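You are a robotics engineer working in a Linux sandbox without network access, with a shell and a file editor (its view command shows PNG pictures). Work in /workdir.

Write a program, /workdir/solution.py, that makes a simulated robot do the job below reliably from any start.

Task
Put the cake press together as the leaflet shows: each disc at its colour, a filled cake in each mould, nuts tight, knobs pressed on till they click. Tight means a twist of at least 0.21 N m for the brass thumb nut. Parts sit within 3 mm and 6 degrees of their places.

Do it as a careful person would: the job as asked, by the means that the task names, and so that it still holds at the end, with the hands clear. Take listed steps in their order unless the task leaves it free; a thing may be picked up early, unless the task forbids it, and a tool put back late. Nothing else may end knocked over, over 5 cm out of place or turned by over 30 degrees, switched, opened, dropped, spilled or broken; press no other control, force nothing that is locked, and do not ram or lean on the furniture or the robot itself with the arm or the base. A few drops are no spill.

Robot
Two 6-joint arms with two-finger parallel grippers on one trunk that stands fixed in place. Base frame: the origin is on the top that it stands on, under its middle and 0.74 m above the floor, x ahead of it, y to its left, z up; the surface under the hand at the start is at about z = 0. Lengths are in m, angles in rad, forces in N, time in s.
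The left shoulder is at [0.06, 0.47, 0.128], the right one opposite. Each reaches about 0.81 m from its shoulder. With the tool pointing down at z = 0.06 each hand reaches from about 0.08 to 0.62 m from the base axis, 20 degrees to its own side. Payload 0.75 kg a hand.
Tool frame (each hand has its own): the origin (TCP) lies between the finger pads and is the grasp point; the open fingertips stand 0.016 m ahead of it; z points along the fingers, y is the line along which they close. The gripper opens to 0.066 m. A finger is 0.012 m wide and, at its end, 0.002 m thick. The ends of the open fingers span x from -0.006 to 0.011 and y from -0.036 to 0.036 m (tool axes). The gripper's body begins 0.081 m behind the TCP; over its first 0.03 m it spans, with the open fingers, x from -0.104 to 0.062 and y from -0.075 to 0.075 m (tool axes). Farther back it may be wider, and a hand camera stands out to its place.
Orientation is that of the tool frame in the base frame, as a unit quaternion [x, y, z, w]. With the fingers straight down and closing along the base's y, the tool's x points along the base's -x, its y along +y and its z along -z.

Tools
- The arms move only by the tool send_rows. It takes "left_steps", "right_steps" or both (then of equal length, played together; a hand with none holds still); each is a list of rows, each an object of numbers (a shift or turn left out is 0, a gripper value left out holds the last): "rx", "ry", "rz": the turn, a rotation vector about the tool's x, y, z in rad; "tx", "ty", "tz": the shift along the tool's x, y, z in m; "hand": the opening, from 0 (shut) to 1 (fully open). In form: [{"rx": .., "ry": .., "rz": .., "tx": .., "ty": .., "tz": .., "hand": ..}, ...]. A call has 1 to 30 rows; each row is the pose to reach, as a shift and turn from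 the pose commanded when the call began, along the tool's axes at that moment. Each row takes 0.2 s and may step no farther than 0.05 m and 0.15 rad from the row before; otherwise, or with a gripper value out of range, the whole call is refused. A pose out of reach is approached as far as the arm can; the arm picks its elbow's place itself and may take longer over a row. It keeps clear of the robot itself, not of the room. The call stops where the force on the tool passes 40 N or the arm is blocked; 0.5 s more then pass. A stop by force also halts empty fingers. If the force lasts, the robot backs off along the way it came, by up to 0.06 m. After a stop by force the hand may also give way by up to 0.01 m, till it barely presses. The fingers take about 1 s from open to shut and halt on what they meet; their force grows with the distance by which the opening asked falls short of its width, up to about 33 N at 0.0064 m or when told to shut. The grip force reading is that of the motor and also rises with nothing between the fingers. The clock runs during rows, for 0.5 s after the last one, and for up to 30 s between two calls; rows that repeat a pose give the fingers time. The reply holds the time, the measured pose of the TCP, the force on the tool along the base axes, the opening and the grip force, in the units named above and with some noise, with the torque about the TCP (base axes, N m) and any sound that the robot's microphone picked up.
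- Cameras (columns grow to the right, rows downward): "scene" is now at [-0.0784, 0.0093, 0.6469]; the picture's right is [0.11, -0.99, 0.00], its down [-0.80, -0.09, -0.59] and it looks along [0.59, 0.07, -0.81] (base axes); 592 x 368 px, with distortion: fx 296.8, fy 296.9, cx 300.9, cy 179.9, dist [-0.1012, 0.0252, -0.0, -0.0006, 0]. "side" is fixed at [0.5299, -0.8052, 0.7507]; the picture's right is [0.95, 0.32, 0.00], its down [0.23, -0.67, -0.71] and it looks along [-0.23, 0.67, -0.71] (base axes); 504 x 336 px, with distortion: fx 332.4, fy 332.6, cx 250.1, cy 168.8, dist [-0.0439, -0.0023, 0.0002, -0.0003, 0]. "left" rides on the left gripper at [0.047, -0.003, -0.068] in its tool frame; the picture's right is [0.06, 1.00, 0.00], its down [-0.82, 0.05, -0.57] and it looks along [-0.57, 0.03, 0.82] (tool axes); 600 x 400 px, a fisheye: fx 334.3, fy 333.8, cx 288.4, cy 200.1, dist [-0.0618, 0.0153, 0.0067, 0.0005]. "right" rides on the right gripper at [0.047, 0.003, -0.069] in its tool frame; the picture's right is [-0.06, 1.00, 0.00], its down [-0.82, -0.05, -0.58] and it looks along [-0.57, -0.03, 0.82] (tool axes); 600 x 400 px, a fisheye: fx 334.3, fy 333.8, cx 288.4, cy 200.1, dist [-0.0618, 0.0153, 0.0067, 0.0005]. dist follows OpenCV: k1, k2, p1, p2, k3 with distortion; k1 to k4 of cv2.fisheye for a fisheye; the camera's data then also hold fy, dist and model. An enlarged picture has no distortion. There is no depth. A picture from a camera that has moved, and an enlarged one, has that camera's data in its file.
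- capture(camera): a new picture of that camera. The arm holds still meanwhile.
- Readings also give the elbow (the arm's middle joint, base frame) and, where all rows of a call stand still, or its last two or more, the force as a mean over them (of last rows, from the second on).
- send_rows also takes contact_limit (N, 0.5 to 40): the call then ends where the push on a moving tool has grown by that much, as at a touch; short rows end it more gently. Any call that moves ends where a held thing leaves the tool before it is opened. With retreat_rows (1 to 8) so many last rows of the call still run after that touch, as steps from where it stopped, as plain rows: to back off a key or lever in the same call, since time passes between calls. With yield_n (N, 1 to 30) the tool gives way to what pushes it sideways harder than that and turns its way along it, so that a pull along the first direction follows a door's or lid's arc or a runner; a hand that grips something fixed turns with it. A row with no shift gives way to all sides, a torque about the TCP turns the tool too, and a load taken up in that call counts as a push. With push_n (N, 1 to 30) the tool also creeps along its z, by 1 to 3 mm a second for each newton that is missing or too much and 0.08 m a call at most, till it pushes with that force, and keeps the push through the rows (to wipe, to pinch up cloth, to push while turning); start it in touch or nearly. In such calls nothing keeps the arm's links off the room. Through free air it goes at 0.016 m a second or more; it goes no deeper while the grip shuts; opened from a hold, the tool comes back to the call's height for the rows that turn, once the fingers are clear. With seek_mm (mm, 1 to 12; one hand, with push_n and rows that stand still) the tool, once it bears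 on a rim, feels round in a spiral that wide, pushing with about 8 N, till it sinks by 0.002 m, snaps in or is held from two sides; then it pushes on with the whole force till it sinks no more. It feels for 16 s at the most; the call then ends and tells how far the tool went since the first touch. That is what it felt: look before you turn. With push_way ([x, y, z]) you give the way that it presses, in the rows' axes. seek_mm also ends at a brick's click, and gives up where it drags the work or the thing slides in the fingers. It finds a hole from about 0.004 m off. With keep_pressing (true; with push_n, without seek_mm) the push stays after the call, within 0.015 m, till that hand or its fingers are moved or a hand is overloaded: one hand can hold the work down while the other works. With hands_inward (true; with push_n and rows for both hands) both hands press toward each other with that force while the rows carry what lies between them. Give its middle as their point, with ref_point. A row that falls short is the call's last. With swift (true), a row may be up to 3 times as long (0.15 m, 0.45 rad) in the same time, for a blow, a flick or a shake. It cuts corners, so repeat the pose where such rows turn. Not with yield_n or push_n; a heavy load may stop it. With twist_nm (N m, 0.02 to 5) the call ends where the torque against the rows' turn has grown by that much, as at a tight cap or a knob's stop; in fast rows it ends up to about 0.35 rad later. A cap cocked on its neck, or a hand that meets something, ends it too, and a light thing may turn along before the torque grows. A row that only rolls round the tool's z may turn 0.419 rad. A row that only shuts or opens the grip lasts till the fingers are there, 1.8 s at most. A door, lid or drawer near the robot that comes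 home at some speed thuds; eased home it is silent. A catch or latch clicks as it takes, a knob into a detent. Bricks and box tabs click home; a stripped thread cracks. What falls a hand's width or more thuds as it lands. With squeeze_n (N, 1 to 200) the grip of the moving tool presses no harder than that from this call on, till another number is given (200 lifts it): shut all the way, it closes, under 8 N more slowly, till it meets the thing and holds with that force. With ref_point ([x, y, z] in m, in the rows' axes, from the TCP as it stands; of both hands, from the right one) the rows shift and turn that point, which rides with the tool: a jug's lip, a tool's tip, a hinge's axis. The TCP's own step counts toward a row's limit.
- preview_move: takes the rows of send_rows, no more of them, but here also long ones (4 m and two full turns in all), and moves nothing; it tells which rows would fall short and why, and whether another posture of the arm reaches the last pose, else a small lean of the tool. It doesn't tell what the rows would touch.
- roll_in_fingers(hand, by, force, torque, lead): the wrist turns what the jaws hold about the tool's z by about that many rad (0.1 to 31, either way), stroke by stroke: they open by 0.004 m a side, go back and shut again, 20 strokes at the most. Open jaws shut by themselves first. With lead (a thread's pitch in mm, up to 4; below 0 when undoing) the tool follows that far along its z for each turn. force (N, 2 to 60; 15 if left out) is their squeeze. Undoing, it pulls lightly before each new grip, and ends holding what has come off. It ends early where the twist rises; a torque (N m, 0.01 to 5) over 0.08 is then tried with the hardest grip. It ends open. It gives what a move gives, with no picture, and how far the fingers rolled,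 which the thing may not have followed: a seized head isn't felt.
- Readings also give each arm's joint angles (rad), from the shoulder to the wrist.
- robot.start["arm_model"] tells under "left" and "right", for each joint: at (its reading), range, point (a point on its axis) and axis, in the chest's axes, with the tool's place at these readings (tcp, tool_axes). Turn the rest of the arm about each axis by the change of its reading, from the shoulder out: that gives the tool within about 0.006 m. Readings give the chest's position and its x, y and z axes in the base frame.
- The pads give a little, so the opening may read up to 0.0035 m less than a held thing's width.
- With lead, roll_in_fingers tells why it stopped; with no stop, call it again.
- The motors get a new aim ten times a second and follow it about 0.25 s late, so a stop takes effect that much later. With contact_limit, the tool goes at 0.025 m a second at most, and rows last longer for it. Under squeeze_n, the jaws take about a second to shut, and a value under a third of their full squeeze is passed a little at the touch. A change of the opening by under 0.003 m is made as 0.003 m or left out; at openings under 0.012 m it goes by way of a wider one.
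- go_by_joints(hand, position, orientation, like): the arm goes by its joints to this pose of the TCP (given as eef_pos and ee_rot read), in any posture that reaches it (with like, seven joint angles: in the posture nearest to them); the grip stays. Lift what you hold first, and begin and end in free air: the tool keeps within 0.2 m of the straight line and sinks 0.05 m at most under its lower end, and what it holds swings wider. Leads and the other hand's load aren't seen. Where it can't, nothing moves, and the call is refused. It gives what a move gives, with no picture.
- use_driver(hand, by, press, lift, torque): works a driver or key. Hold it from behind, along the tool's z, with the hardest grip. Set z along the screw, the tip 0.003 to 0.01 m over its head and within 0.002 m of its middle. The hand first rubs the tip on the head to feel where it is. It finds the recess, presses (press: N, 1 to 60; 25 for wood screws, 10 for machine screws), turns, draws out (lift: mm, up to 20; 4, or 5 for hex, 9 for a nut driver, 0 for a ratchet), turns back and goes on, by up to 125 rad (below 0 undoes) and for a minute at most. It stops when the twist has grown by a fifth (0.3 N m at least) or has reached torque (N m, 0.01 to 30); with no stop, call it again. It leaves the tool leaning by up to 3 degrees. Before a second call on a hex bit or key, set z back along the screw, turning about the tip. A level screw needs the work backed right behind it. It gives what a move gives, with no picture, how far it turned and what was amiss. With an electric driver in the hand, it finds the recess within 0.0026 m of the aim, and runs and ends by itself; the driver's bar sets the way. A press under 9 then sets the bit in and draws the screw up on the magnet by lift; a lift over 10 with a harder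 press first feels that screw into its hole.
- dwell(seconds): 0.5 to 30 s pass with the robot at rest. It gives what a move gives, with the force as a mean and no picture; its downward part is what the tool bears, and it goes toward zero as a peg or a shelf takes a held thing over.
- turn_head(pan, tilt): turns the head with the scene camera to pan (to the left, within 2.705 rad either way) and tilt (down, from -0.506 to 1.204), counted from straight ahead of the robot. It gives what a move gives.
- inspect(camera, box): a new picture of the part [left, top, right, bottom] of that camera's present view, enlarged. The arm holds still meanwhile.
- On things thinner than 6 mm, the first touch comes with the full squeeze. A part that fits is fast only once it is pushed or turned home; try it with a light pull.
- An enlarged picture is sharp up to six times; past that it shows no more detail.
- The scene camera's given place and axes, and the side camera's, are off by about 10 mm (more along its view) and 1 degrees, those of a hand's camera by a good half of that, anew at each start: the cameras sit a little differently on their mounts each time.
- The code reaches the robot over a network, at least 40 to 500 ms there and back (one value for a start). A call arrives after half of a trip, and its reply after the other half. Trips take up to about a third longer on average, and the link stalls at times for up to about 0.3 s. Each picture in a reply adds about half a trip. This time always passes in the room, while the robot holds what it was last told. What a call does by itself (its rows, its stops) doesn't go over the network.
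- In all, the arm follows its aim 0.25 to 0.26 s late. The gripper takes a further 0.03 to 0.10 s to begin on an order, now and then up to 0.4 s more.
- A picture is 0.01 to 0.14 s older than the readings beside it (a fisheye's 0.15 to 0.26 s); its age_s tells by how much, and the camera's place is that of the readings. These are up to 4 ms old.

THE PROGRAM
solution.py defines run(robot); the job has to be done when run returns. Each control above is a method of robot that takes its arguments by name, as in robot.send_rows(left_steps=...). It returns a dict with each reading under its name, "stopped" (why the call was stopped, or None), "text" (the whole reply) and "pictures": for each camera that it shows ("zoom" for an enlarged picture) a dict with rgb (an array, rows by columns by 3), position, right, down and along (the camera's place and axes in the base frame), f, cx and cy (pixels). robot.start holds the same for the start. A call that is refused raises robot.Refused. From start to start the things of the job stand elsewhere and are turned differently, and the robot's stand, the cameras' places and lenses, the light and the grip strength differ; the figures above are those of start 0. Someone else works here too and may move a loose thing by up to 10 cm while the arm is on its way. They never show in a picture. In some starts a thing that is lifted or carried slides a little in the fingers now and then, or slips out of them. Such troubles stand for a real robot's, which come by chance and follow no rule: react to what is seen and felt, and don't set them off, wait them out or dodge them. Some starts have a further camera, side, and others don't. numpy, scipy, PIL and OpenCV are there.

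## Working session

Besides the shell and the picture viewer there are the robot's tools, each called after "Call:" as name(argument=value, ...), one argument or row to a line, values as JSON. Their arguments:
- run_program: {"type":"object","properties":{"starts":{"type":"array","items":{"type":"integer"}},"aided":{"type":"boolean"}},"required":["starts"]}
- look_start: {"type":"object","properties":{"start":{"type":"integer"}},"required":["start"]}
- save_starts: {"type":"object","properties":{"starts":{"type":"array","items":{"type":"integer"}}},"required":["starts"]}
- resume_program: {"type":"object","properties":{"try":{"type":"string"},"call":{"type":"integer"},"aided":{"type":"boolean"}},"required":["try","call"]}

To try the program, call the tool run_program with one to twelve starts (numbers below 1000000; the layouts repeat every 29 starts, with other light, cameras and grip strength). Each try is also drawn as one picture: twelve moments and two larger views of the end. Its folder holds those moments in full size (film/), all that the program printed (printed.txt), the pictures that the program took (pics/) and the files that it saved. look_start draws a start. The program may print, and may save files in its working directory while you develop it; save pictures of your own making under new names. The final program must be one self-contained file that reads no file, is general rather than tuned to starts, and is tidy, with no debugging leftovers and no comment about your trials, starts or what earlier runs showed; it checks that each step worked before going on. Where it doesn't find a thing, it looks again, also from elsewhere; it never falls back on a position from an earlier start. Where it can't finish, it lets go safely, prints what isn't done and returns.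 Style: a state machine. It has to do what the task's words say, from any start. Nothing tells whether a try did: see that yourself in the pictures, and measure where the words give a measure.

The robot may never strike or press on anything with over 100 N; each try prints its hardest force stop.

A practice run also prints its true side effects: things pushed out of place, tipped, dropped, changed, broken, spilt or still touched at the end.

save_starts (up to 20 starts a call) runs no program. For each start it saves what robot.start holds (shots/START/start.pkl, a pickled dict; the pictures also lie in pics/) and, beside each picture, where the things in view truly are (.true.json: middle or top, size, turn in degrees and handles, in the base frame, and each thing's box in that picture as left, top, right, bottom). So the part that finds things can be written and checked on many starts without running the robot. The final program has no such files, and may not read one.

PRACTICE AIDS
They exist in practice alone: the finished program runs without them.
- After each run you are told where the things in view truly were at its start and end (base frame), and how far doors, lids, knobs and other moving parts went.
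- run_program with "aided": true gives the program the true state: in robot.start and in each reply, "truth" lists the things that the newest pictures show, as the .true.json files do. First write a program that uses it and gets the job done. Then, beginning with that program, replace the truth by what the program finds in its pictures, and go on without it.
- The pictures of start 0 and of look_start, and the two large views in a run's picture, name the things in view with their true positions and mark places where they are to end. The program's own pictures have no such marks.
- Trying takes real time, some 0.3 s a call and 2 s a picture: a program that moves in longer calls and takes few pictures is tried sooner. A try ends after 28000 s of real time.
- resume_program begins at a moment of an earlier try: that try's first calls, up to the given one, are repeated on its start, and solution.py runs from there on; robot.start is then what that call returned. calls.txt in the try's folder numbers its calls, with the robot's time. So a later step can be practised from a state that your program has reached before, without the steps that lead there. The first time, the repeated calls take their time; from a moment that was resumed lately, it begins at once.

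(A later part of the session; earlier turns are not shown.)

Call:
run_program(
  starts=[169,170,171,172,173,174,175,176,177,178,179,180],
  aided=true,
)

```text
start 169: the program ran to its end; ended at 2079 s after 1087 calls; force stops 0; side effects: none; picture: runs/066_start169/film.png
truly, at the start (base frame, m): red pattern disc middle [0.367, 0.31, 0.007], turned 30.0 degrees; tall ring mould middle [0.284, 0.435, 0.025], turned -69.0 degrees; filled cake middle [0.408, -0.277, 0.017], turned -124.0 degrees; plunger middle [0.419, 0.024, 0.057], turned 57.0 degrees; yellow pattern disc middle [0.438, 0.184, 0.007], turned 91.0 degrees; tall ring mould middle [0.372, 0.413, 0.025], turned -86.0 degrees; filled cake middle [0.47, -0.32, 0.017], turned -54.0 degrees; plunger middle [0.126, -0.308, 0.057], turned 80.0 degrees; green pattern disc middle [0.247, 0.353, 0.007], turned -97.0 degrees; tall ring mould middle [0.536, 0.346, 0.025], turned -96.0 degrees; filled cake middle [0.532, -0.362, 0.017], turned 16.0 degrees; plunger middle [0.424, -0.096, 0.057], turned -22.0 degrees; guide bar middle [0.208, 0.065, 0.006], turned -90.0 degrees; black knob middle [0.21, 0.257, 0.014], turned -90.0 degrees; black knob middle [0.081, 0.176, 0.014], turned -170.0 degrees; black knob middle [0.07, 0.304, 0.014], turned 89.0 degrees
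truly, at the end (base frame, m): red pattern disc middle [0.301, 0.147, 0.023], turned 9.0 degrees; tall ring mould middle [0.3, 0.147, 0.041], turned -120.0 degrees; filled cake middle [0.299, -0.017, 0.043], turned -105.0 degrees; plunger middle [0.299, 0.148, 0.113], turned 57.0 degrees; yellow pattern disc middle [0.3, 0.065, 0.023], turned 72.0 degrees; tall ring mould middle [0.3, 0.064, 0.041], turned -135.0 degrees; filled cake middle [0.3, 0.066, 0.043], turned -137.0 degrees; plunger middle [0.301, 0.064, 0.113], turned 109.0 degrees; green pattern disc middle [0.3, -0.017, 0.023], turned -115.0 degrees; tall ring mould middle [0.3, -0.018, 0.041], turned -86.0 degrees; filled cake middle [0.3, 0.147, 0.043], turned 75.0 degrees; plunger middle [0.3, -0.018, 0.113], turned -12.0 degrees; guide bar middle [0.3, 0.065, 0.108], turned -90.0 degrees; black knob middle [0.3, -0.018, 0.171], turned 66.0 degrees; black knob middle [0.299, 0.148, 0.171], turned -99.0 degrees; black knob middle [0.301, 0.064, 0.171], turned 149.0 degrees
Setback in CARRY: the right arm was stopped: stopped in row 7 (right hand): the held thing left the tool; the commanded pose is now the measured one
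Setback in CARRY: the cake is not in the fingers as it was

start 170: the program ran to its end; ended at 807 s after 506 calls; force stops 0; side effects: none; picture: runs/066_start170/film.png
truly, at the start (base frame, m): red pattern disc middle [0.375, 0.375, 0.007], turned -65.0 degrees; tall ring mould middle [0.285, 0.484, 0.025], turned 4.0 degrees; filled cake middle [0.283, -0.291, 0.017], turned -92.0 degrees; plunger middle [0.06, 0.096, 0.057], turned 83.0 degrees; yellow pattern disc middle [0.549, 0.3, 0.007], turned 170.0 degrees; tall ring mould middle [0.376, 0.468, 0.025], turned 160.0 degrees; filled cake middle [0.358, -0.294, 0.017], turned -22.0 degrees; plunger middle [0.389, -0.119, 0.057], turned -163.0 degrees; green pattern disc middle [0.246, 0.313, 0.007], turned 93.0 degrees; tall ring mould middle [0.55, 0.451, 0.025], turned 136.0 degrees; filled cake middle [0.433, -0.297, 0.017], turned 48.0 degrees; plunger middle [0.398, -0.007, 0.057], turned 116.0 degrees; guide bar middle [0.21, 0.059, 0.006], turned -89.0 degrees; black knob middle [0.082, 0.289, 0.014], turned 88.0 degrees; black knob middle [0.006, 0.286, 0.014], turned -85.0 degrees; black knob middle [0.217, 0.42, 0.014], turned -161.0 degrees
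truly, at the end (base frame, m): red pattern disc middle [0.3, 0.148, 0.023], turned -86.0 degrees; tall ring mould middle [0.3, -0.017, 0.041], turned -56.0 degrees; filled cake middle [0.299, 0.148, 0.043], turned 113.0 degrees; plunger middle [0.06, 0.096, 0.057], turned 83.0 degrees; yellow pattern disc middle [0.299, 0.066, 0.023], turned 27.0 degrees; tall ring mould middle [0.3, 0.066, 0.041], turned 101.0 degrees; filled cake middle [0.299, 0.066, 0.043], turned 29.0 degrees; plunger middle [0.389, -0.119, 0.057], turned -163.0 degrees; green pattern disc middle [0.3, -0.016, 0.023], turned 43.0 degrees; tall ring mould middle [0.3, 0.148, 0.041], turned 88.0 degrees; filled cake middle [0.582, -0.246, 0.013], turned 52.0 degrees; plunger middle [0.398, -0.007, 0.057], turned 116.0 degrees; guide bar middle [0.21, 0.059, 0.006], turned -89.0 degrees; black knob middle [0.082, 0.289, 0.014], turned 88.0 degrees; black knob middle [0.006, 0.286, 0.014], turned -85.0 degrees; black knob middle [0.217, 0.42, 0.014], turned -161.0 degrees
Setback in APPROACH: the mould is not where it was
Setback in CARRY: the left arm was stopped: stopped in row 9 (left hand): the held thing left the tool; the commanded pose is now the measured one
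Setback in CARRY: the right arm was stopped: stopped in row 14 (right hand): the held thing left the tool; the commanded pose is now the measured one
Setback in CARRY: the cake is not in the fingers as it was
Setback in CHOOSE: no cake can be taken
Setback in CHOOSE: no cake can be taken
Setback in CHOOSE: no cake can be taken
Setback in CHOOSE: no cake can be taken
Setback in CHOOSE: no cake can be taken
Setback in CHOOSE: no cake can be taken
Not done: cake 3, plunger 1, plunger 2, plunger 3, bar 1, nut 1, nut 2, knob 1, knob 2, knob 3

start 171: the program ran to its end; ended at 2391 s after 1093 calls; force stops 0; side effects: none; picture: runs/066_start171/film.png
truly, at the start (base frame, m): red pattern disc middle [0.415, 0.262, 0.007], turned -28.0 degrees; tall ring mould middle [0.294, 0.369, 0.025], turned 10.0 degrees; filled cake middle [0.225, -0.411, 0.017], turned -91.0 degrees; plunger middle [0.284, -0.292, 0.057], turned 113.0 degrees; yellow pattern disc middle [0.391, 0.105, 0.007], turned -47.0 degrees; tall ring mould middle [0.404, 0.423, 0.025], turned 60.0 degrees; filled cake middle [0.3, -0.413, 0.017], turned -21.0 degrees; plunger middle [0.362, -0.137, 0.057], turned -54.0 degrees; green pattern disc middle [0.304, 0.253, 0.007], turned -61.0 degrees; tall ring mould middle [0.605, 0.257, 0.025], turned 80.0 degrees; filled cake middle [0.375, -0.414, 0.017], turned 49.0 degrees; plunger middle [0.491, -0.319, 0.057], turned -167.0 degrees; guide bar middle [0.137, -0.016, 0.006], turned -97.0 degrees; black knob middle [0.057, 0.152, 0.014], turned -65.0 degrees; black knob middle [0.126, 0.209, 0.014], turned -71.0 degrees; black knob middle [0.111, 0.315, 0.014], turned -169.0 degrees
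truly, at the end (base frame, m): red pattern disc middle [0.249, 0.047, 0.023], turned -47.0 degrees; tall ring mould middle [0.25, -0.035, 0.041], turned -39.0 degrees; filled cake middle [0.25, -0.035, 0.043], turned -44.0 degrees; plunger middle [0.249, -0.036, 0.113], turned 144.0 degrees; yellow pattern disc middle [0.25, -0.036, 0.023], turned -69.0 degrees; tall ring mould middle [0.25, 0.047, 0.041], turned 9.0 degrees; filled cake middle [0.25, -0.117, 0.043], turned 35.0 degrees; plunger middle [0.251, -0.117, 0.113], turned -43.0 degrees; green pattern disc middle [0.251, -0.117, 0.023], turned -89.0 degrees; tall ring mould middle [0.25, -0.118, 0.041], turned -70.0 degrees; filled cake middle [0.25, 0.047, 0.043], turned 103.0 degrees; plunger middle [0.251, 0.047, 0.113], turned -117.0 degrees; guide bar middle [0.25, -0.036, 0.108], turned -90.0 degrees; black knob middle [0.251, 0.047, 0.171], turned 15.0 degrees; black knob middle [0.249, -0.036, 0.171], turned -139.0 degrees; black knob middle [0.251, -0.117, 0.171], turned 117.0 degrees

start 172: the program ran to its end; ended at 2355 s after 1172 calls; force stops 0; side effects: none; picture: runs/066_start172/film.png
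truly, at the start (base frame, m): red pattern disc middle [0.4, 0.198, 0.007], turned 122.0 degrees; tall ring mould middle [0.244, 0.334, 0.025], turned 77.0 degrees; filled cake middle [0.299, -0.475, 0.017], turned -74.0 degrees; plunger middle [0.446, -0.07, 0.057], turned -35.0 degrees; yellow pattern disc middle [0.588, 0.208, 0.007], turned 124.0 degrees; tall ring mould middle [0.403, 0.4, 0.025], turned 118.0 degrees; filled cake middle [0.371, -0.454, 0.017], turned -4.0 degrees; plunger middle [0.403, -0.203, 0.057], turned -41.0 degrees; green pattern disc middle [0.306, 0.248, 0.007], turned 150.0 degrees; tall ring mould middle [0.532, 0.353, 0.025], turned 138.0 degrees; filled cake middle [0.443, -0.434, 0.017], turned 66.0 degrees; plunger middle [0.403, -0.316, 0.057], turned 8.0 degrees; guide bar middle [0.185, -0.004, 0.006], turned -105.0 degrees; black knob middle [0.091, 0.166, 0.014], turned -89.0 degrees; black knob middle [0.233, 0.214, 0.014], turned -74.0 degrees; black knob middle [0.135, 0.3, 0.014], turned -56.0 degrees
truly, at the end (base frame, m): red pattern disc middle [0.3, 0.047, 0.023], turned 113.0 degrees; tall ring mould middle [0.301, -0.035, 0.041], turned -94.0 degrees; filled cake middle [0.3, 0.047, 0.043], turned -144.0 degrees; plunger middle [0.3, -0.116, 0.113], turned -25.0 degrees; tall ring mould middle [0.3, 0.047, 0.041], turned 69.0 degrees; filled cake middle [0.301, -0.035, 0.043], turned 45.0 degrees; plunger middle [0.3, 0.046, 0.113], turned -20.0 degrees; green pattern disc middle [0.3, -0.117, 0.023], turned -60.0 degrees; tall ring mould middle [0.3, -0.117, 0.041], turned 44.0 degrees; filled cake middle [0.3, -0.117, 0.043], turned 117.0 degrees; plunger middle [0.3, -0.035, 0.113], turned 46.0 degrees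; guide bar middle [0.301, -0.035, 0.108], turned -90.0 degrees; black knob middle [0.3, 0.046, 0.171], turned -39.0 degrees; black knob middle [0.3, -0.116, 0.171], turned 177.0 degrees; black knob middle [0.3, -0.035, 0.171], turned -5.0 degrees; brass thumb nut middle [0.3, 0.103, 0.123], turned -71.0 degrees
Setback in CARRY: the right arm was stopped: stopped in row 10 (right hand): the held thing left the tool; the commanded pose is now the measured one

start 173: the program ran to its end; ended at 1565 s after 970 calls; force stops 0; side effects: none; picture: runs/066_start173/film.png
truly, at the start (base frame, m): red pattern disc middle [0.385, 0.166, 0.007], turned -112.0 degrees; tall ring mould middle [0.343, 0.411, 0.025], turned -59.0 degrees; filled cake middle [0.244, -0.43, 0.017], turned -101.0 degrees; plunger middle [0.398, 0.015, 0.057], turned 34.0 degrees; yellow pattern disc middle [0.478, 0.215, 0.007], turned -89.0 degrees; tall ring mould middle [0.38, 0.302, 0.025], turned -85.0 degrees; filled cake middle [0.318, -0.444, 0.017], turned -31.0 degrees; plunger middle [0.604, -0.352, 0.057], turned 80.0 degrees; green pattern disc middle [0.179, 0.091, 0.007], turned -85.0 degrees; tall ring mould middle [0.587, 0.336, 0.025], turned 165.0 degrees; filled cake middle [0.392, -0.458, 0.017], turned 39.0 degrees; plunger middle [0.4, -0.259, 0.057], turned 153.0 degrees; guide bar middle [0.109, 0.053, 0.006], turned 93.0 degrees; black knob middle [0.286, 0.189, 0.014], turned -59.0 degrees; black knob middle [0.297, 0.249, 0.014], turned -97.0 degrees; black knob middle [0.06, 0.336, 0.014], turned -74.0 degrees
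truly, at the end (base frame, m): red pattern disc middle [0.299, 0.048, 0.023], turned -123.0 degrees; tall ring mould middle [0.3, 0.048, 0.041], turned -109.0 degrees; filled cake middle [0.3, 0.047, 0.043], turned -52.0 degrees; plunger middle [0.299, 0.047, 0.113], turned 23.0 degrees; yellow pattern disc middle [0.301, -0.035, 0.023], turned -111.0 degrees; tall ring mould middle [0.301, -0.035, 0.041], turned -126.0 degrees; filled cake middle [0.3, -0.118, 0.043], turned 11.0 degrees; plunger middle [0.301, -0.118, 0.113], turned 121.0 degrees; green pattern disc middle [0.299, -0.117, 0.023], turned 146.0 degrees; tall ring mould middle [0.3, -0.117, 0.041], turned 85.0 degrees; filled cake middle [0.301, -0.035, 0.043], turned 105.0 degrees; plunger middle [0.301, -0.035, 0.113], turned -177.0 degrees; guide bar middle [0.3, -0.036, 0.108], turned 90.0 degrees; black knob middle [0.286, 0.189, 0.014], turned -59.0 degrees; black knob middle [0.297, 0.249, 0.014], turned -97.0 degrees; black knob middle [0.06, 0.336, 0.014], turned -74.0 degrees
Setback in APPROACH: the right hand does not get where it should
Setback in APPROACH: the right hand does not get where it should
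Setback in APPROACH: the right hand does not get where it should
Setback in APPROACH: the right hand does not get where it should
Setback in APPROACH: the right hand does not get where it should
Setback in APPROACH: the right hand does not get where it should
Setback in APPROACH: the right hand does not get where it should
Setback in APPROACH: the right hand does not get where it should
Not done: nut 2, knob 1, knob 2, knob 3

start 174: the program ran to its end; ended at 2056 s after 1122 calls; force stops 0; side effects: none; picture: runs/066_start174/film.png
truly, at the start (base frame, m): red pattern disc middle [0.432, 0.083, 0.007], turned -97.0 degrees; tall ring mould middle [0.248, 0.365, 0.025], turned -105.0 degrees; filled cake middle [0.334, -0.429, 0.017], turned -94.0 degrees; plunger middle [0.3, -0.319, 0.057], turned 101.0 degrees; yellow pattern disc middle [0.472, 0.236, 0.007], turned 8.0 degrees; tall ring mould middle [0.451, 0.395, 0.025], turned 86.0 degrees; filled cake middle [0.409, -0.434, 0.017], turned -24.0 degrees; plunger middle [0.435, -0.232, 0.057], turned 94.0 degrees; green pattern disc middle [0.28, 0.243, 0.007], turned -75.0 degrees; tall ring mould middle [0.483, 0.315, 0.025], turned -84.0 degrees; filled cake middle [0.484, -0.439, 0.017], turned 46.0 degrees; plunger middle [0.429, -0.101, 0.057], turned -151.0 degrees; guide bar middle [0.208, -0.035, 0.006], turned -90.0 degrees; black knob middle [0.194, 0.19, 0.014], turned -74.0 degrees; black knob middle [0.121, 0.198, 0.014], turned 167.0 degrees; black knob middle [0.171, 0.265, 0.014], turned -103.0 degrees
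truly, at the end (base frame, m): red pattern disc middle [0.3, 0.047, 0.023], turned -94.0 degrees; tall ring mould middle [0.301, -0.116, 0.041], turned -174.0 degrees; filled cake middle [0.3, 0.047, 0.043], turned -40.0 degrees; plunger middle [0.3, 0.048, 0.113], turned 132.0 degrees; yellow pattern disc middle [0.3, -0.036, 0.023], turned 6.0 degrees; tall ring mould middle [0.3, -0.035, 0.041], turned 35.0 degrees; filled cake middle [0.301, -0.117, 0.043], turned 31.0 degrees; plunger middle [0.299, -0.034, 0.113], turned 123.0 degrees; green pattern disc middle [0.301, -0.117, 0.023], turned -127.0 degrees; tall ring mould middle [0.299, 0.047, 0.041], turned -124.0 degrees; filled cake middle [0.3, -0.035, 0.043], turned 106.0 degrees; plunger middle [0.301, -0.116, 0.113], turned -131.0 degrees; guide bar middle [0.3, -0.035, 0.108], turned -90.0 degrees; black knob middle [0.301, -0.116, 0.171], turned -144.0 degrees; black knob middle [0.299, -0.034, 0.171], turned 118.0 degrees; black knob middle [0.299, 0.048, 0.171], turned -74.0 degrees
Setback in APPROACH: the mould is not where it was

start 175: the program ran to its end; ended at 2758 s after 1289 calls; force stops 0; side effects: none; picture: runs/066_start175/film.png
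truly, at the start (base frame, m): red pattern disc middle [0.44, 0.087, 0.007], turned -108.0 degrees; tall ring mould middle [0.314, 0.372, 0.025], turned -97.0 degrees; filled cake middle [0.279, -0.364, 0.017], turned -85.0 degrees; plunger middle [0.428, -0.189, 0.057], turned 39.0 degrees; yellow pattern disc middle [0.459, 0.282, 0.007], turned -58.0 degrees; tall ring mould middle [0.399, 0.373, 0.025], turned 87.0 degrees; filled cake middle [0.353, -0.358, 0.017], turned -15.0 degrees; plunger middle [0.137, -0.091, 0.057], turned -99.0 degrees; green pattern disc middle [0.372, 0.281, 0.007], turned -112.0 degrees; tall ring mould middle [0.59, 0.286, 0.025], turned -105.0 degrees; filled cake middle [0.428, -0.351, 0.017], turned 55.0 degrees; plunger middle [0.539, -0.326, 0.057], turned -134.0 degrees; guide bar middle [0.208, 0.03, 0.006], turned -90.0 degrees; black knob middle [0.112, 0.168, 0.014], turned -59.0 degrees; black knob middle [0.214, 0.274, 0.014], turned -115.0 degrees; black knob middle [0.098, 0.343, 0.014], turned 29.0 degrees
truly, at the end (base frame, m): red pattern disc middle [0.3, 0.098, 0.023], turned 29.0 degrees; tall ring mould middle [0.3, 0.097, 0.041], turned -138.0 degrees; filled cake middle [0.301, 0.015, 0.043], turned -54.0 degrees; plunger middle [0.299, 0.014, 0.113], turned 59.0 degrees; yellow pattern disc middle [0.3, 0.015, 0.023], turned -97.0 degrees; tall ring mould middle [0.3, 0.014, 0.041], turned 38.0 degrees; filled cake middle [0.301, 0.097, 0.043], turned 35.0 degrees; plunger middle [0.3, 0.096, 0.113], turned -77.0 degrees; green pattern disc middle [0.301, -0.066, 0.023], turned -160.0 degrees; tall ring mould middle [0.301, -0.067, 0.041], turned -54.0 degrees; filled cake middle [0.302, -0.066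, 0.043], turned 106.0 degrees; plunger middle [0.301, -0.068, 0.113], turned -98.0 degrees; guide bar middle [0.3, 0.015, 0.108], turned -90.0 degrees; black knob middle [0.3, 0.096, 0.171], turned -9.0 degrees; black knob middle [0.299, 0.014, 0.171], turned -116.0 degrees; black knob middle [0.301, -0.068, 0.171], turned -20.0 degrees
Setback in APPROACH: the mould is not where it was
Setback in ALIGN: the plunger is not in the fingers as it was
Setback in CARRY: the plunger is not in the fingers as it was

start 176: the program ran to its end; ended at 2370 s after 1084 calls; force stops 0; side effects: none; picture: runs/066_start176/film.png
truly, at the start (base frame, m): red pattern disc middle [0.385, 0.237, 0.007], turned -86.0 degrees; tall ring mould middle [0.316, 0.391, 0.025], turned 176.0 degrees; filled cake middle [0.403, -0.272, 0.017], turned -87.0 degrees; plunger middle [0.009, -0.125, 0.057], turned 107.0 degrees; yellow pattern disc middle [0.388, 0.31, 0.007], turned 180.0 degrees; tall ring mould middle [0.472, 0.357, 0.025], turned 179.0 degrees; filled cake middle [0.478, -0.269, 0.017], turned -17.0 degrees; plunger middle [0.417, 0.116, 0.057], turned 123.0 degrees; green pattern disc middle [0.3, 0.317, 0.007], turned -84.0 degrees; tall ring mould middle [0.579, 0.461, 0.025], turned -28.0 degrees; filled cake middle [0.553, -0.265, 0.017], turned 53.0 degrees; plunger middle [0.403, -0.012, 0.057], turned -63.0 degrees; guide bar middle [0.127, 0.039, 0.006], turned -73.0 degrees; black knob middle [0.127, 0.26, 0.014], turned -76.0 degrees; black knob middle [0.215, 0.276, 0.014], turned -95.0 degrees; black knob middle [0.06, 0.345, 0.014], turned 86.0 degrees
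truly, at the end (base frame, m): red pattern disc middle [0.3, 0.148, 0.023], turned -106.0 degrees; tall ring mould middle [0.3, 0.064, 0.041], turned 136.0 degrees; filled cake middle [0.3, 0.147, 0.043], turned -49.0 degrees; plunger middle [0.301, 0.064, 0.113], turned 118.0 degrees; yellow pattern disc middle [0.299, 0.065, 0.023], turned 138.0 degrees; tall ring mould middle [0.3, -0.018, 0.041], turned 129.0 degrees; filled cake middle [0.3, -0.017, 0.043], turned 8.0 degrees; plunger middle [0.301, 0.147, 0.113], turned 122.0 degrees; green pattern disc middle [0.3, -0.018, 0.023], turned 135.0 degrees; tall ring mould middle [0.301, 0.147, 0.041], turned -88.0 degrees; filled cake middle [0.3, 0.065, 0.043], turned 109.0 degrees; plunger middle [0.301, -0.018, 0.113], turned -55.0 degrees; guide bar middle [0.301, 0.065, 0.108], turned -90.0 degrees; black knob middle [0.301, 0.147, 0.171], turned -27.0 degrees; black knob middle [0.301, 0.064, 0.171], turned -45.0 degrees; black knob middle [0.301, -0.018, 0.171], turned -125.0 degrees

start 177: the program ran to its end; ended at 2234 s after 1187 calls; force stops 0; side effects: none; picture: runs/066_start177/film.png
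truly, at the start (base frame, m): red pattern disc middle [0.367, 0.238, 0.007], turned -98.0 degrees; tall ring mould middle [0.27, 0.36, 0.025], turned 88.0 degrees; filled cake middle [0.329, -0.391, 0.017], turned -100.0 degrees; plunger middle [0.12, 0.042, 0.057], turned 84.0 degrees; yellow pattern disc middle [0.398, 0.12, 0.007], turned 101.0 degrees; tall ring mould middle [0.386, 0.349, 0.025], turned -37.0 degrees; filled cake middle [0.403, -0.403, 0.017], turned -30.0 degrees; plunger middle [0.131, -0.143, 0.057], turned 51.0 degrees; green pattern disc middle [0.231, 0.243, 0.007], turned -79.0 degrees; tall ring mould middle [0.456, 0.259, 0.025], turned 93.0 degrees; filled cake middle [0.477, -0.416, 0.017], turned 40.0 degrees; plunger middle [0.445, -0.08, 0.057], turned 21.0 degrees; guide bar middle [0.208, 0.027, 0.006], turned -90.0 degrees; black knob middle [0.117, 0.135, 0.014], turned -9.0 degrees; black knob middle [0.087, 0.239, 0.014], turned 152.0 degrees; black knob middle [0.174, 0.345, 0.014], turned 65.0 degrees
truly, at the end (base frame, m): red pattern disc middle [0.299, 0.047, 0.023], turned 22.0 degrees; tall ring mould middle [0.3, -0.117, 0.041], turned 19.0 degrees; filled cake middle [0.3, -0.118, 0.043], turned -68.0 degrees; plunger middle [0.299, 0.047, 0.113], turned 105.0 degrees; yellow pattern disc middle [0.3, -0.035, 0.023], turned 80.0 degrees; tall ring mould middle [0.299, 0.047, 0.041], turned -76.0 degrees; filled cake middle [0.3, 0.047, 0.043], turned 16.0 degrees; plunger middle [0.3, -0.035, 0.113], turned 29.0 degrees; green pattern disc middle [0.3, -0.117, 0.023], turned -146.0 degrees; tall ring mould middle [0.299, -0.035, 0.041], turned 49.0 degrees; filled cake middle [0.3, -0.035, 0.043], turned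 105.0 degrees; plunger middle [0.3, -0.117, 0.113], turned -111.0 degrees; guide bar middle [0.299, -0.036, 0.108], turned -90.0 degrees; black knob middle [0.299, 0.047, 0.171], turned 41.0 degrees; black knob middle [0.3, -0.035, 0.171], turned 100.0 degrees; black knob middle [0.3, -0.117, 0.171], turned -26.0 degrees
Setback in APPROACH: the mould is not where it was

start 178: the program ran to its end; ended at 1895 s after 1034 calls; force stops 0; side effects: none; picture: runs/066_start178/film.png
truly, at the start (base frame, m): red pattern disc middle [0.406, 0.193, 0.007], turned -88.0 degrees; tall ring mould middle [0.26, 0.318, 0.025], turned 111.0 degrees; filled cake middle [0.328, -0.425, 0.017], turned -97.0 degrees; plunger middle [0.347, -0.314, 0.057], turned -105.0 degrees; yellow pattern disc middle [0.493, 0.271, 0.007], turned -44.0 degrees; tall ring mould middle [0.373, 0.302, 0.025], turned -90.0 degrees; filled cake middle [0.402, -0.434, 0.017], turned -27.0 degrees; plunger middle [0.098, -0.295, 0.057], turned -3.0 degrees; green pattern disc middle [0.295, 0.173, 0.007], turned -105.0 degrees; tall ring mould middle [0.374, 0.424, 0.025], turned 74.0 degrees; filled cake middle [0.477, -0.442, 0.017], turned 43.0 degrees; plunger middle [0.395, -0.177, 0.057], turned -150.0 degrees; guide bar middle [0.188, -0.047, 0.006], turned 86.0 degrees; black knob middle [0.225, 0.225, 0.014], turned -110.0 degrees; black knob middle [0.123, 0.179, 0.014], turned 96.0 degrees; black knob middle [0.038, 0.295, 0.014], turned -23.0 degrees
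truly, at the end (base frame, m): red pattern disc middle [0.301, 0.047, 0.023], turned 44.0 degrees; tall ring mould middle [0.301, -0.117, 0.041], turned 41.0 degrees; filled cake middle [0.301, 0.047, 0.043], turned -35.0 degrees; plunger middle [0.301, -0.117, 0.113], turned -71.0 degrees; yellow pattern disc middle [0.301, -0.036, 0.023], turned -82.0 degrees; tall ring mould middle [0.3, 0.046, 0.041], turned -120.0 degrees; filled cake middle [0.3, -0.118, 0.043], turned 25.0 degrees; plunger middle [0.299, -0.035, 0.113], turned -21.0 degrees; green pattern disc middle [0.3, -0.117, 0.023], turned -123.0 degrees; tall ring mould middle [0.3, -0.035, 0.041], turned -66.0 degrees; filled cake middle [0.301, -0.036, 0.043], turned 107.0 degrees; plunger middle [0.299, 0.046, 0.113], turned -120.0 degrees; guide bar middle [0.3, -0.036, 0.108], turned 90.0 degrees; black knob middle [0.301, -0.117, 0.171], turned -170.0 degrees; black knob middle [0.299, 0.046, 0.171], turned 145.0 degrees; black knob middle [0.299, -0.035, 0.171], turned -52.0 degrees

start 179: the program ran to its end; ended at 2218 s after 1087 calls; force stops 0; side effects: none; picture: runs/066_start179/film.png
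truly, at the start (base frame, m): red pattern disc middle [0.385, 0.217, 0.007], turned 173.0 degrees; tall ring mould middle [0.263, 0.309, 0.025], turned 121.0 degrees; filled cake middle [0.35, -0.413, 0.017], turned -87.0 degrees; plunger middle [0.095, -0.19, 0.057], turned 13.0 degrees; yellow pattern disc middle [0.469, 0.24, 0.007], turned -80.0 degrees; tall ring mould middle [0.331, 0.405, 0.025], turned 165.0 degrees; filled cake middle [0.425, -0.409, 0.017], turned -17.0 degrees; plunger middle [0.367, -0.285, 0.057], turned 107.0 degrees; green pattern disc middle [0.301, 0.217, 0.007], turned -64.0 degrees; tall ring mould middle [0.587, 0.261, 0.025], turned -142.0 degrees; filled cake middle [0.499, -0.405, 0.017], turned 53.0 degrees; plunger middle [0.417, -0.063, 0.057], turned 83.0 degrees; guide bar middle [0.196, -0.035, 0.006], turned -92.0 degrees; black knob middle [0.128, 0.156, 0.014], turned 171.0 degrees; black knob middle [0.14, 0.084, 0.014], turned 18.0 degrees; black knob middle [0.098, 0.225, 0.014], turned 165.0 degrees
truly, at the end (base frame, m): red pattern disc middle [0.301, 0.047, 0.023], turned 165.0 degrees; tall ring mould middle [0.3, 0.047, 0.041], turned 106.0 degrees; filled cake middle [0.301, -0.035, 0.043], turned -20.0 degrees; plunger middle [0.299, -0.117, 0.113], turned -8.0 degrees; yellow pattern disc middle [0.301, -0.035, 0.023], turned -117.0 degrees; tall ring mould middle [0.301, -0.035, 0.041], turned -146.0 degrees; filled cake middle [0.301, 0.048, 0.043], turned 48.0 degrees; plunger middle [0.301, -0.035, 0.113], turned 137.0 degrees; green pattern disc middle [0.299, -0.117, 0.023], turned -134.0 degrees; tall ring mould middle [0.3, -0.117, 0.041], turned -141.0 degrees; filled cake middle [0.3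, -0.118, 0.043], turned 105.0 degrees; plunger middle [0.301, 0.047, 0.113], turned 103.0 degrees; guide bar middle [0.301, -0.035, 0.108], turned -90.0 degrees; black knob middle [0.299, -0.117, 0.171], turned 111.0 degrees; black knob middle [0.301, 0.047, 0.171], turned 68.0 degrees; black knob middle [0.301, -0.035, 0.171], turned 115.0 degrees

start 180: the program ran to its end; ended at 2446 s after 1124 calls; force stops 0; side effects: none; picture: runs/066_start180/film.png
truly, at the start (base frame, m): red pattern disc middle [0.384, 0.263, 0.007], turned -73.0 degrees; tall ring mould middle [0.257, 0.416, 0.025], turned -167.0 degrees; filled cake middle [0.245, -0.415, 0.017], turned -100.0 degrees; plunger middle [0.285, -0.272, 0.057], turned -168.0 degrees; yellow pattern disc middle [0.445, 0.042, 0.007], turned 171.0 degrees; tall ring mould middle [0.385, 0.349, 0.025], turned -94.0 degrees; filled cake middle [0.319, -0.429, 0.017], turned -30.0 degrees; plunger middle [0.397, -0.247, 0.057], turned -56.0 degrees; green pattern disc middle [0.259, 0.267, 0.007], turned 93.0 degrees; tall ring mould middle [0.392, 0.451, 0.025], turned 168.0 degrees; filled cake middle [0.393, -0.442, 0.017], turned 40.0 degrees; plunger middle [0.536, -0.334, 0.057], turned -53.0 degrees; guide bar middle [0.139, -0.041, 0.006], turned 101.0 degrees; black knob middle [0.233, 0.198, 0.014], turned 57.0 degrees; black knob middle [0.06, 0.154, 0.014], turned 13.0 degrees; black knob middle [0.141, 0.246, 0.014], turned -7.0 degrees
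truly, at the end (base frame, m): red pattern disc middle [0.3, 0.047, 0.023], turned -86.0 degrees; tall ring mould middle [0.3, -0.118, 0.041], turned 136.0 degrees; filled cake middle [0.3, -0.036, 0.043], turned -61.0 degrees; plunger middle [0.3, 0.046, 0.113], turned -137.0 degrees; yellow pattern disc middle [0.3, -0.036, 0.023], turned 160.0 degrees; tall ring mould middle [0.3, 0.046, 0.041], turned -135.0 degrees; filled cake middle [0.3, 0.047, 0.043], turned 36.0 degrees; plunger middle [0.301, -0.034, 0.113], turned -25.0 degrees; green pattern disc middle [0.3, -0.117, 0.023], turned -94.0 degrees; tall ring mould middle [0.301, -0.035, 0.041], turned 18.0 degrees; filled cake middle [0.3, -0.117, 0.043], turned 98.0 degrees; plunger middle [0.3, -0.118, 0.113], turned -12.0 degrees; guide bar middle [0.3, -0.035, 0.108], turned 90.0 degrees; black knob middle [0.3, -0.118, 0.171], turned 9.0 degrees; black knob middle [0.301, -0.034, 0.171], turned -27.0 degrees; black knob middle [0.3, 0.046, 0.171], turned 32.0 degrees
```

```bash
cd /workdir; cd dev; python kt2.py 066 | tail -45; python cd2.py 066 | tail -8
```

```text
side 1 0.25 n 2 heading [-25.0] roll [2.5 0.0 -3.4 -1.6 -1.5] sd [0.7 2.3 0.3 1.1 0.7] pitch [0.3 -0.7 0.4 -2.3 -1.4] drift y,z pre | press [ 0.    0.   -0.45  0.21] sd [0.   0.   0.45 0.21] 0.9
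side 1 0.3 n 14 heading [-4.3] roll [-1.3 -2.6 -5.1 -3.2 -4.1] sd [2.0 1.7 2.0 2.0 2.5] pitch [0.8 1.0 -2.3 -4.4 -2.5] drift y,z pre | press [ 0.07  0.   -0.07  0.16] sd [0.26 0.   0.25 0.35] 1.0
side -1 0.25 n 1 heading [25.0] roll [1.3 2.6 -1.0 -2.3 -1.2] sd [0.0 0.0 0.0 0.0 0.0] pitch [1.3 1.9 2.4 1.0 2.3] drift y,z pre | press [0. 0. 0. 0.] sd [0. 0. 0. 0.] 0.9
side -1 0.3 n 13 heading [2.7] roll [-1.2 0.6 2.8 1.8 2.0] sd [2.1 2.0 2.7 2.3 1.8] pitch [1.2 1.4 -0.8 -3.9 -1.9] drift y,z pre | press [-0.15 -0.   -0.15 -0.01] sd [0.36 0.   0.36 0.02] 1.0
corr roll(n2) vs pre y -0.311108494897449 [-0.02 -0.06] | roll(n3) vs total y -0.3702647609150882 [-0.05 -0.21]
corr pitch vs total z 0.02248992345564838
066_start179 plate err [-0.6 0.1] yaw 0.4 mrad
  n1 seen [1.2 -0.4] true 1,0 (mould 1,0 disc 1,0) | plunger 1,0 | bar 1,0 | end 1,1 (mould 0,0)
  n1 seen [0.6 0.2] true 1,0 (mould 1,0 disc 1,-1) | plunger 1,0 | bar 1,0 | end 1,0 (mould 1,0)
  n1 seen [-0.0 0.0] true 0,0 (mould 0,0 disc -1,0) | plunger 0,0 | bar 0,0 | end 0,-1 (mould 0,0)
066_start180 plate err [-0.5 0.2] yaw 0.9 mrad
  n1 seen [0.6 0.2] true 0,1 (mould 0,1 disc 1,1) | plunger 0,1 | bar 0,1 | end 0,0 (mould 0,-1)
  n1 seen [-0.2 -0.3] true 0,-1 (mould 0,-1 disc 0,-1) | plunger 0,-1 | bar 0,-1 | end 0,-1 (mould 1,0)
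  n1 seen [0.8 0.1] true 0,0 (mould 1,-1 disc 1,0) | plunger 0,0 | bar 0,0 | end 0,0 (mould 0,-1)
```

```bash
cd /workdir; grep -v "^    ov" runs/066_start170/log.txt | tail -75 | cut -c1-200; echo ------; grep -v "^    ov" runs/066_start173/log.txt | grep -n -A14 "^CHOOSE.*nut 1" | head -60 | cut -c1-260
```

```text
  APPROACH #305 t=532 cpu=0.3 
  GRASP #314 t=540 cpu=0.0 w=41.0 part-goal [-17.2 -436.9 -12.0]
  CARRY #318 t=562 cpu=0.9 w=40.6 part-goal [0.2 0.1 45.6]
  ALIGN #328 t=567 cpu=0.1 w=40.6 part-goal [0.4 1.3 38.8]
  SINK_CAKE #333 t=576 cpu=0.0 
  VIEW_CAKE #337 t=604 cpu=0.6 
  VERIFY_CAKE #345 t=604 cpu=0.1 part-goal [0.3 -0.5 0.0] tilt 0.0 TRUE [-0.4 0.2 0.0] tilt 0
  CENTRE_CAKE #346 t=630 cpu=0.1 
  VIEW_CAKE #360 t=634 cpu=0.4 
  VERIFY_CAKE #363 t=634 cpu=0.1 part-goal [-0.1 0.4 0.0] tilt 0.0 TRUE [-0.4 1.2 0.0] tilt 0
  ACCEPT #364 t=634 cpu=0.0 
CHOOSE #364 t=634 cpu=0.8 cake 1 right final from [357.2 -294.5 4.0] lean 10 cost 2.2
  APPROACH #364 t=652 cpu=0.3 
  GRASP #372 t=659 cpu=0.0 w=41.0 part-goal [57.5 -358.7 -11.0]
  CARRY #375 t=673 cpu=0.5 w=41.0 part-goal [0.2 -0.6 47.2]
  ALIGN #384 t=680 cpu=0.2 w=41.0 part-goal [1.1 0.4 38.1]
  SINK_CAKE #391 t=690 cpu=0.0 
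  VIEW_CAKE #395 t=713 cpu=0.6 
  VERIFY_CAKE #402 t=713 cpu=0.1 part-goal [1.9 -0.8 0.0] tilt 0.0 TRUE [3.6 1.2 0.0] tilt 0
  CENTRE_CAKE #403 t=740 cpu=0.1 
  VIEW_CAKE #418 t=744 cpu=0.4 
  VERIFY_CAKE #421 t=744 cpu=0.1 part-goal [-0.5 0.5 0.0] tilt 0.0 TRUE [-0.4 1.2 0.0] tilt 0
  ACCEPT #422 t=744 cpu=0.0 
CHOOSE #422 t=744 cpu=0.8 cake 2 right final from [432.3 -297.7 4.0] lean 0 cost 0.0
  APPROACH #422 t=766 cpu=0.3 
  GRASP #431 t=773 cpu=0.0 w=40.6 part-goal [132.4 -280.4 -12.0]
    #437 send_rows: stopped in row 14 (right hand): the held thing left the tool; the commanded pose is now the measured one
!! Setback in CARRY: the right arm was stopped: stopped in row 14 (right hand): the held thing left the tool; the commanded pose is now the measured one
  CARRY #434 t=778 cpu=0.3 w=24.6 part-goal [132.5 -280.1 107.5]
  RECOVER #437 t=779 cpu=0.0 w=15.0 part-goal [132.7 -280.5 107.6]
!! Setback in CARRY: the cake is not in the fingers as it was
  CARRY #438 t=779 cpu=0.1 w=15.0 part-goal [132.7 -280.5 107.6]
  RECOVER #439 t=782 cpu=0.0 
  SURVEY #441 t=787 cpu=3.9 
  CALIBRATE #452 t=787 cpu=0.0 
  SEARCH #452 t=787 cpu=0.0 
!! Setback in CHOOSE: no cake can be taken
CHOOSE #452 t=787 cpu=0.2 
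  RECOVER #452 t=787 cpu=0.0 
  SURVEY #452 t=787 cpu=1.7 
  CALIBRATE #461 t=787 cpu=0.0 
  SEARCH #461 t=787 cpu=0.0 
!! Setback in CHOOSE: no cake can be taken
CHOOSE #461 t=787 cpu=0.2 
  RECOVER #461 t=787 cpu=0.0 
  SURVEY #461 t=787 cpu=1.8 
  CALIBRATE #470 t=787 cpu=0.0 
  SEARCH #470 t=787 cpu=0.0 
!! Setback in CHOOSE: no cake can be taken
CHOOSE #470 t=787 cpu=0.2 
  RECOVER #470 t=787 cpu=0.0 
  SURVEY #470 t=787 cpu=2.1 
  CALIBRATE #479 t=787 cpu=0.0 
  SEARCH #479 t=787 cpu=0.0 
!! Setback in CHOOSE: no cake can be taken
CHOOSE #479 t=787 cpu=0.2 
  RECOVER #479 t=787 cpu=0.0 
  SURVEY #479 t=787 cpu=1.9 
  CALIBRATE #488 t=787 cpu=0.0 
  SEARCH #488 t=787 cpu=0.0 
!! Setback in CHOOSE: no cake can be taken
CHOOSE #488 t=787 cpu=0.2 
  RECOVER #488 t=787 cpu=0.0 
  SURVEY #488 t=787 cpu=1.9 
  CALIBRATE #497 t=787 cpu=0.0 
  SEARCH #497 t=787 cpu=0.0 
!! Setback in CHOOSE: no cake can be taken
CHOOSE #497 t=787 cpu=0.2 
  RECOVER #497 t=787 cpu=0.0 
  SURVEY #497 t=787 cpu=1.9 
  CALIBRATE #506 t=787 cpu=0.0 
  SEARCH #506 t=787 cpu=0.0 
CHOOSE #506 t=787 cpu=0.0 
!! Not done: cake 3, plunger 1, plunger 2, plunger 3, bar 1, nut 1, nut 2, knob 1, knob 2, knob 3
  GIVE_UP #506 t=787 cpu=0.0 
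------
174:CHOOSE #747 t=1300 cpu=3.0 nut 1 right to [170.0 -50.0] from [96.5 -346.0 -0.0] lean 30 cost 18.5
175-    #753 send_rows: right hand out of reach, approached as far as the arm can: row 25 (row 25: the arm would meet the robot's body; short by 0.013 m and 0.0 rad)
176-    #756 send_rows: right hand out of reach, approached as far as the arm can: row 2 (row 2: the arm would meet the robot's body; short by 0.004 m and 0.0 rad)
177-    #758 send_rows: right hand out of reach, approached as far as the arm can: row 1 (row 1: the arm would meet the robot's body; short by 0.004 m and 0.017 rad)
178-    #760 send_rows: right hand out of reach, approached as far as the arm can: row 1 (row 1: the arm would meet the robot's body; short by 0.004 m and 0.017 rad)
179-    #762 send_rows: right hand out of reach, approached as far as the arm can: row 2 (row 2: the arm would meet the robot's body; short by 0.007 m and 0.017 rad)
180-    #764 send_rows: right hand out of reach, approached as far as the arm can: row 1 (row 1: the arm would meet the robot's body; short by 0.004 m and 0.017 rad)
181-!! Setback in APPROACH: the right hand does not get where it should
182-  APPROACH #747 t=1331 cpu=0.3 
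183-  RECOVER #764 t=1333 cpu=0.0 
184-  SURVEY #766 t=1340 cpu=1.6 
185-  CALIBRATE #777 t=1340 cpu=0.0 
186-  SEARCH #777 t=1340 cpu=0.0 
187:CHOOSE #777 t=1340 cpu=2.9 nut 1 right to [130.0 -10.0] from [96.8 -344.9 -0.1] lean 20 cost 16.5
188-    #781 send_rows: right hand out of reach, approached as far as the arm can: row 15 (row 15: the arm would meet the robot's body; short by 0.014 m and 0.0 rad)
189-    #784 send_rows: right hand out of reach, approached as far as the arm can: row 2 (row 2: the arm would meet the robot's body; short by 0.006 m and 0.0 rad)
190-    #786 send_rows: right hand out of reach, approached as far as the arm can: row 2 (row 2: the arm would meet the robot's body; short by 0.006 m and 0.0 rad)
191-    #788 send_rows: right hand out of reach, approached as far as the arm can: row 2 (row 2: the arm would meet the robot's body; short by 0.006 m and 0.0 rad)
192-    #790 send_rows: right hand out of reach, approached as far as the arm can: row 2 (row 2: the arm would meet the robot's body; short by 0.006 m and 0.017 rad)
193-    #792 send_rows: right hand out of reach, approached as far as the arm can: row 1 (row 1: the arm would meet the robot's body; short by 0.003 m and 0.017 rad)
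194-!! Setback in APPROACH: the right hand does not get where it should
195-  APPROACH #777 t=1364 cpu=0.2 
196-  RECOVER #792 t=1366 cpu=0.0 
197-  SURVEY #794 t=1373 cpu=1.7 
198-  CALIBRATE #805 t=1373 cpu=0.0 
199-  SEARCH #805 t=1373 cpu=0.0 
200:CHOOSE #805 t=1373 cpu=2.7 nut 1 right to [130.0 -10.0] from [96.5 -345.3 -0.1] lean 20 cost 19.2
201-    #809 send_rows: right hand out of reach, approached as far as the arm can: row 14 (row 14: the arm would meet the robot's body; short by 0.003 m and 0.0 rad)
202-    #812 send_rows: right hand out of reach, approached as far as the arm can: row 2 (row 2: the arm would meet the robot's body; short by 0.005 m and 0.0 rad)
203-    #814 send_rows: right hand out of reach, approached as far as the arm can: row 2 (row 2: the arm would meet the robot's body; short by 0.006 m and 0.0 rad)
204-    #816 send_rows: right hand out of reach, approached as far as the arm can: row 2 (row 2: the arm would meet the robot's body; short by 0.006 m and 0.0 rad)
205-    #818 send_rows: right hand out of reach, approached as far as the arm can: row 2 (row 2: the arm would meet the robot's body; short by 0.007 m and 0.0 rad)
206-    #820 send_rows: right hand out of reach, approached as far as the arm can: row 2 (row 2: the arm would meet the robot's body; short by 0.006 m and 0.0 rad)
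207-!! Setback in APPROACH: the right hand does not get where it should
208-  APPROACH #805 t=1398 cpu=0.2 
209-  RECOVER #820 t=1399 cpu=0.0 
210-  SURVEY #822 t=1407 cpu=1.8 
211-  CALIBRATE #833 t=1407 cpu=0.0 
212-  SEARCH #833 t=1407 cpu=0.0 
213:CHOOSE #833 t=1407 cpu=3.0 nut 1 right to [170.0 -50.0] from [96.1 -345.8 -0.2] lean 30 cost 20.7
214-    #836 send_rows: right hand out of reach, approached as far as the arm can: row 25 (row 25: the arm would meet the robot's body; short by 0.012 m and 0.0 rad)
215-    #839 send_rows: right hand out of reach, approached as far as the arm can: row 2 (row 2: the arm would meet the robot's body; short by 0.005 m and 0.0 rad)
216-    #841 send_rows: right hand out of reach, approached as far as the arm can: row 2 (row 2: the arm would meet the robot's body; short by 0.006 m and 0.0 rad)
217-    #843 send_rows: right hand out of reach, approached as far as the arm can: row 2 (row 2: the arm would meet the robot's body; short by 0.007 m and 0.017 rad)
218-    #845 send_rows: right hand out of reach, approached as far as the arm can: row 2 (row 2: the arm would meet the robot's body; short by 0.007 m and 0.017 rad)
219-    #847 send_rows: right hand out of reach, approached as far as the arm can: row 2 (row 2: the arm would meet the robot's body; short by 0.007 m and 0.017 rad)
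220-!! Setback in APPROACH: the right hand does not get where it should
221-  APPROACH #833 t=1428 cpu=0.2 
222-  RECOVER #847 t=1430 cpu=0.0 
223-  SURVEY #849 t=1437 cpu=1.8 
224-  CALIBRATE #860 t=1437 cpu=0.0 
225-  SEARCH #860 t=1437 cpu=0.0 
226:CHOOSE #860 t=1437 cpu=2.7 nut 1 right to [130.0 -10.0] from [96.4 -344.8 -0.2] lean 20 cost 20.7
227-    #864 send_rows: right hand out of reach, approached as far as the arm can: row 15 (row 15: the arm would meet the robot's body; short by 0.015 m and 0.0 rad)
228-    #867 send_rows: right hand out of reach, approached as far as the arm can: row 2 (row 2: the arm would meet the robot's body; short by 0.005 m and 0.0 rad)
229-    #869 send_rows: right hand out of reach, approached as far as the arm can: row 1 (row 1: the arm would meet the robot's body; short by 0.003 m and 0.017 rad)
230-    #871 send_rows: right hand out of reach, approached as far as the arm can: row 2 (row 2: the arm would meet the robot's body; short by 0.006 m and 0.0 rad)
231-    #873 send_rows: right hand out of reach, approached as far as the arm can: row 2 (row 2: the arm would meet the robot's body; short by 0.006 m and 0.0 rad)
232-    #875 send_rows: right hand out of reach, approached as far as the arm can: row 1 (row 1: the arm would meet the robot's body; short by 0.003 m and 0.017 rad)
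233-!! Setback in APPROACH: the right hand does not get where it should
```

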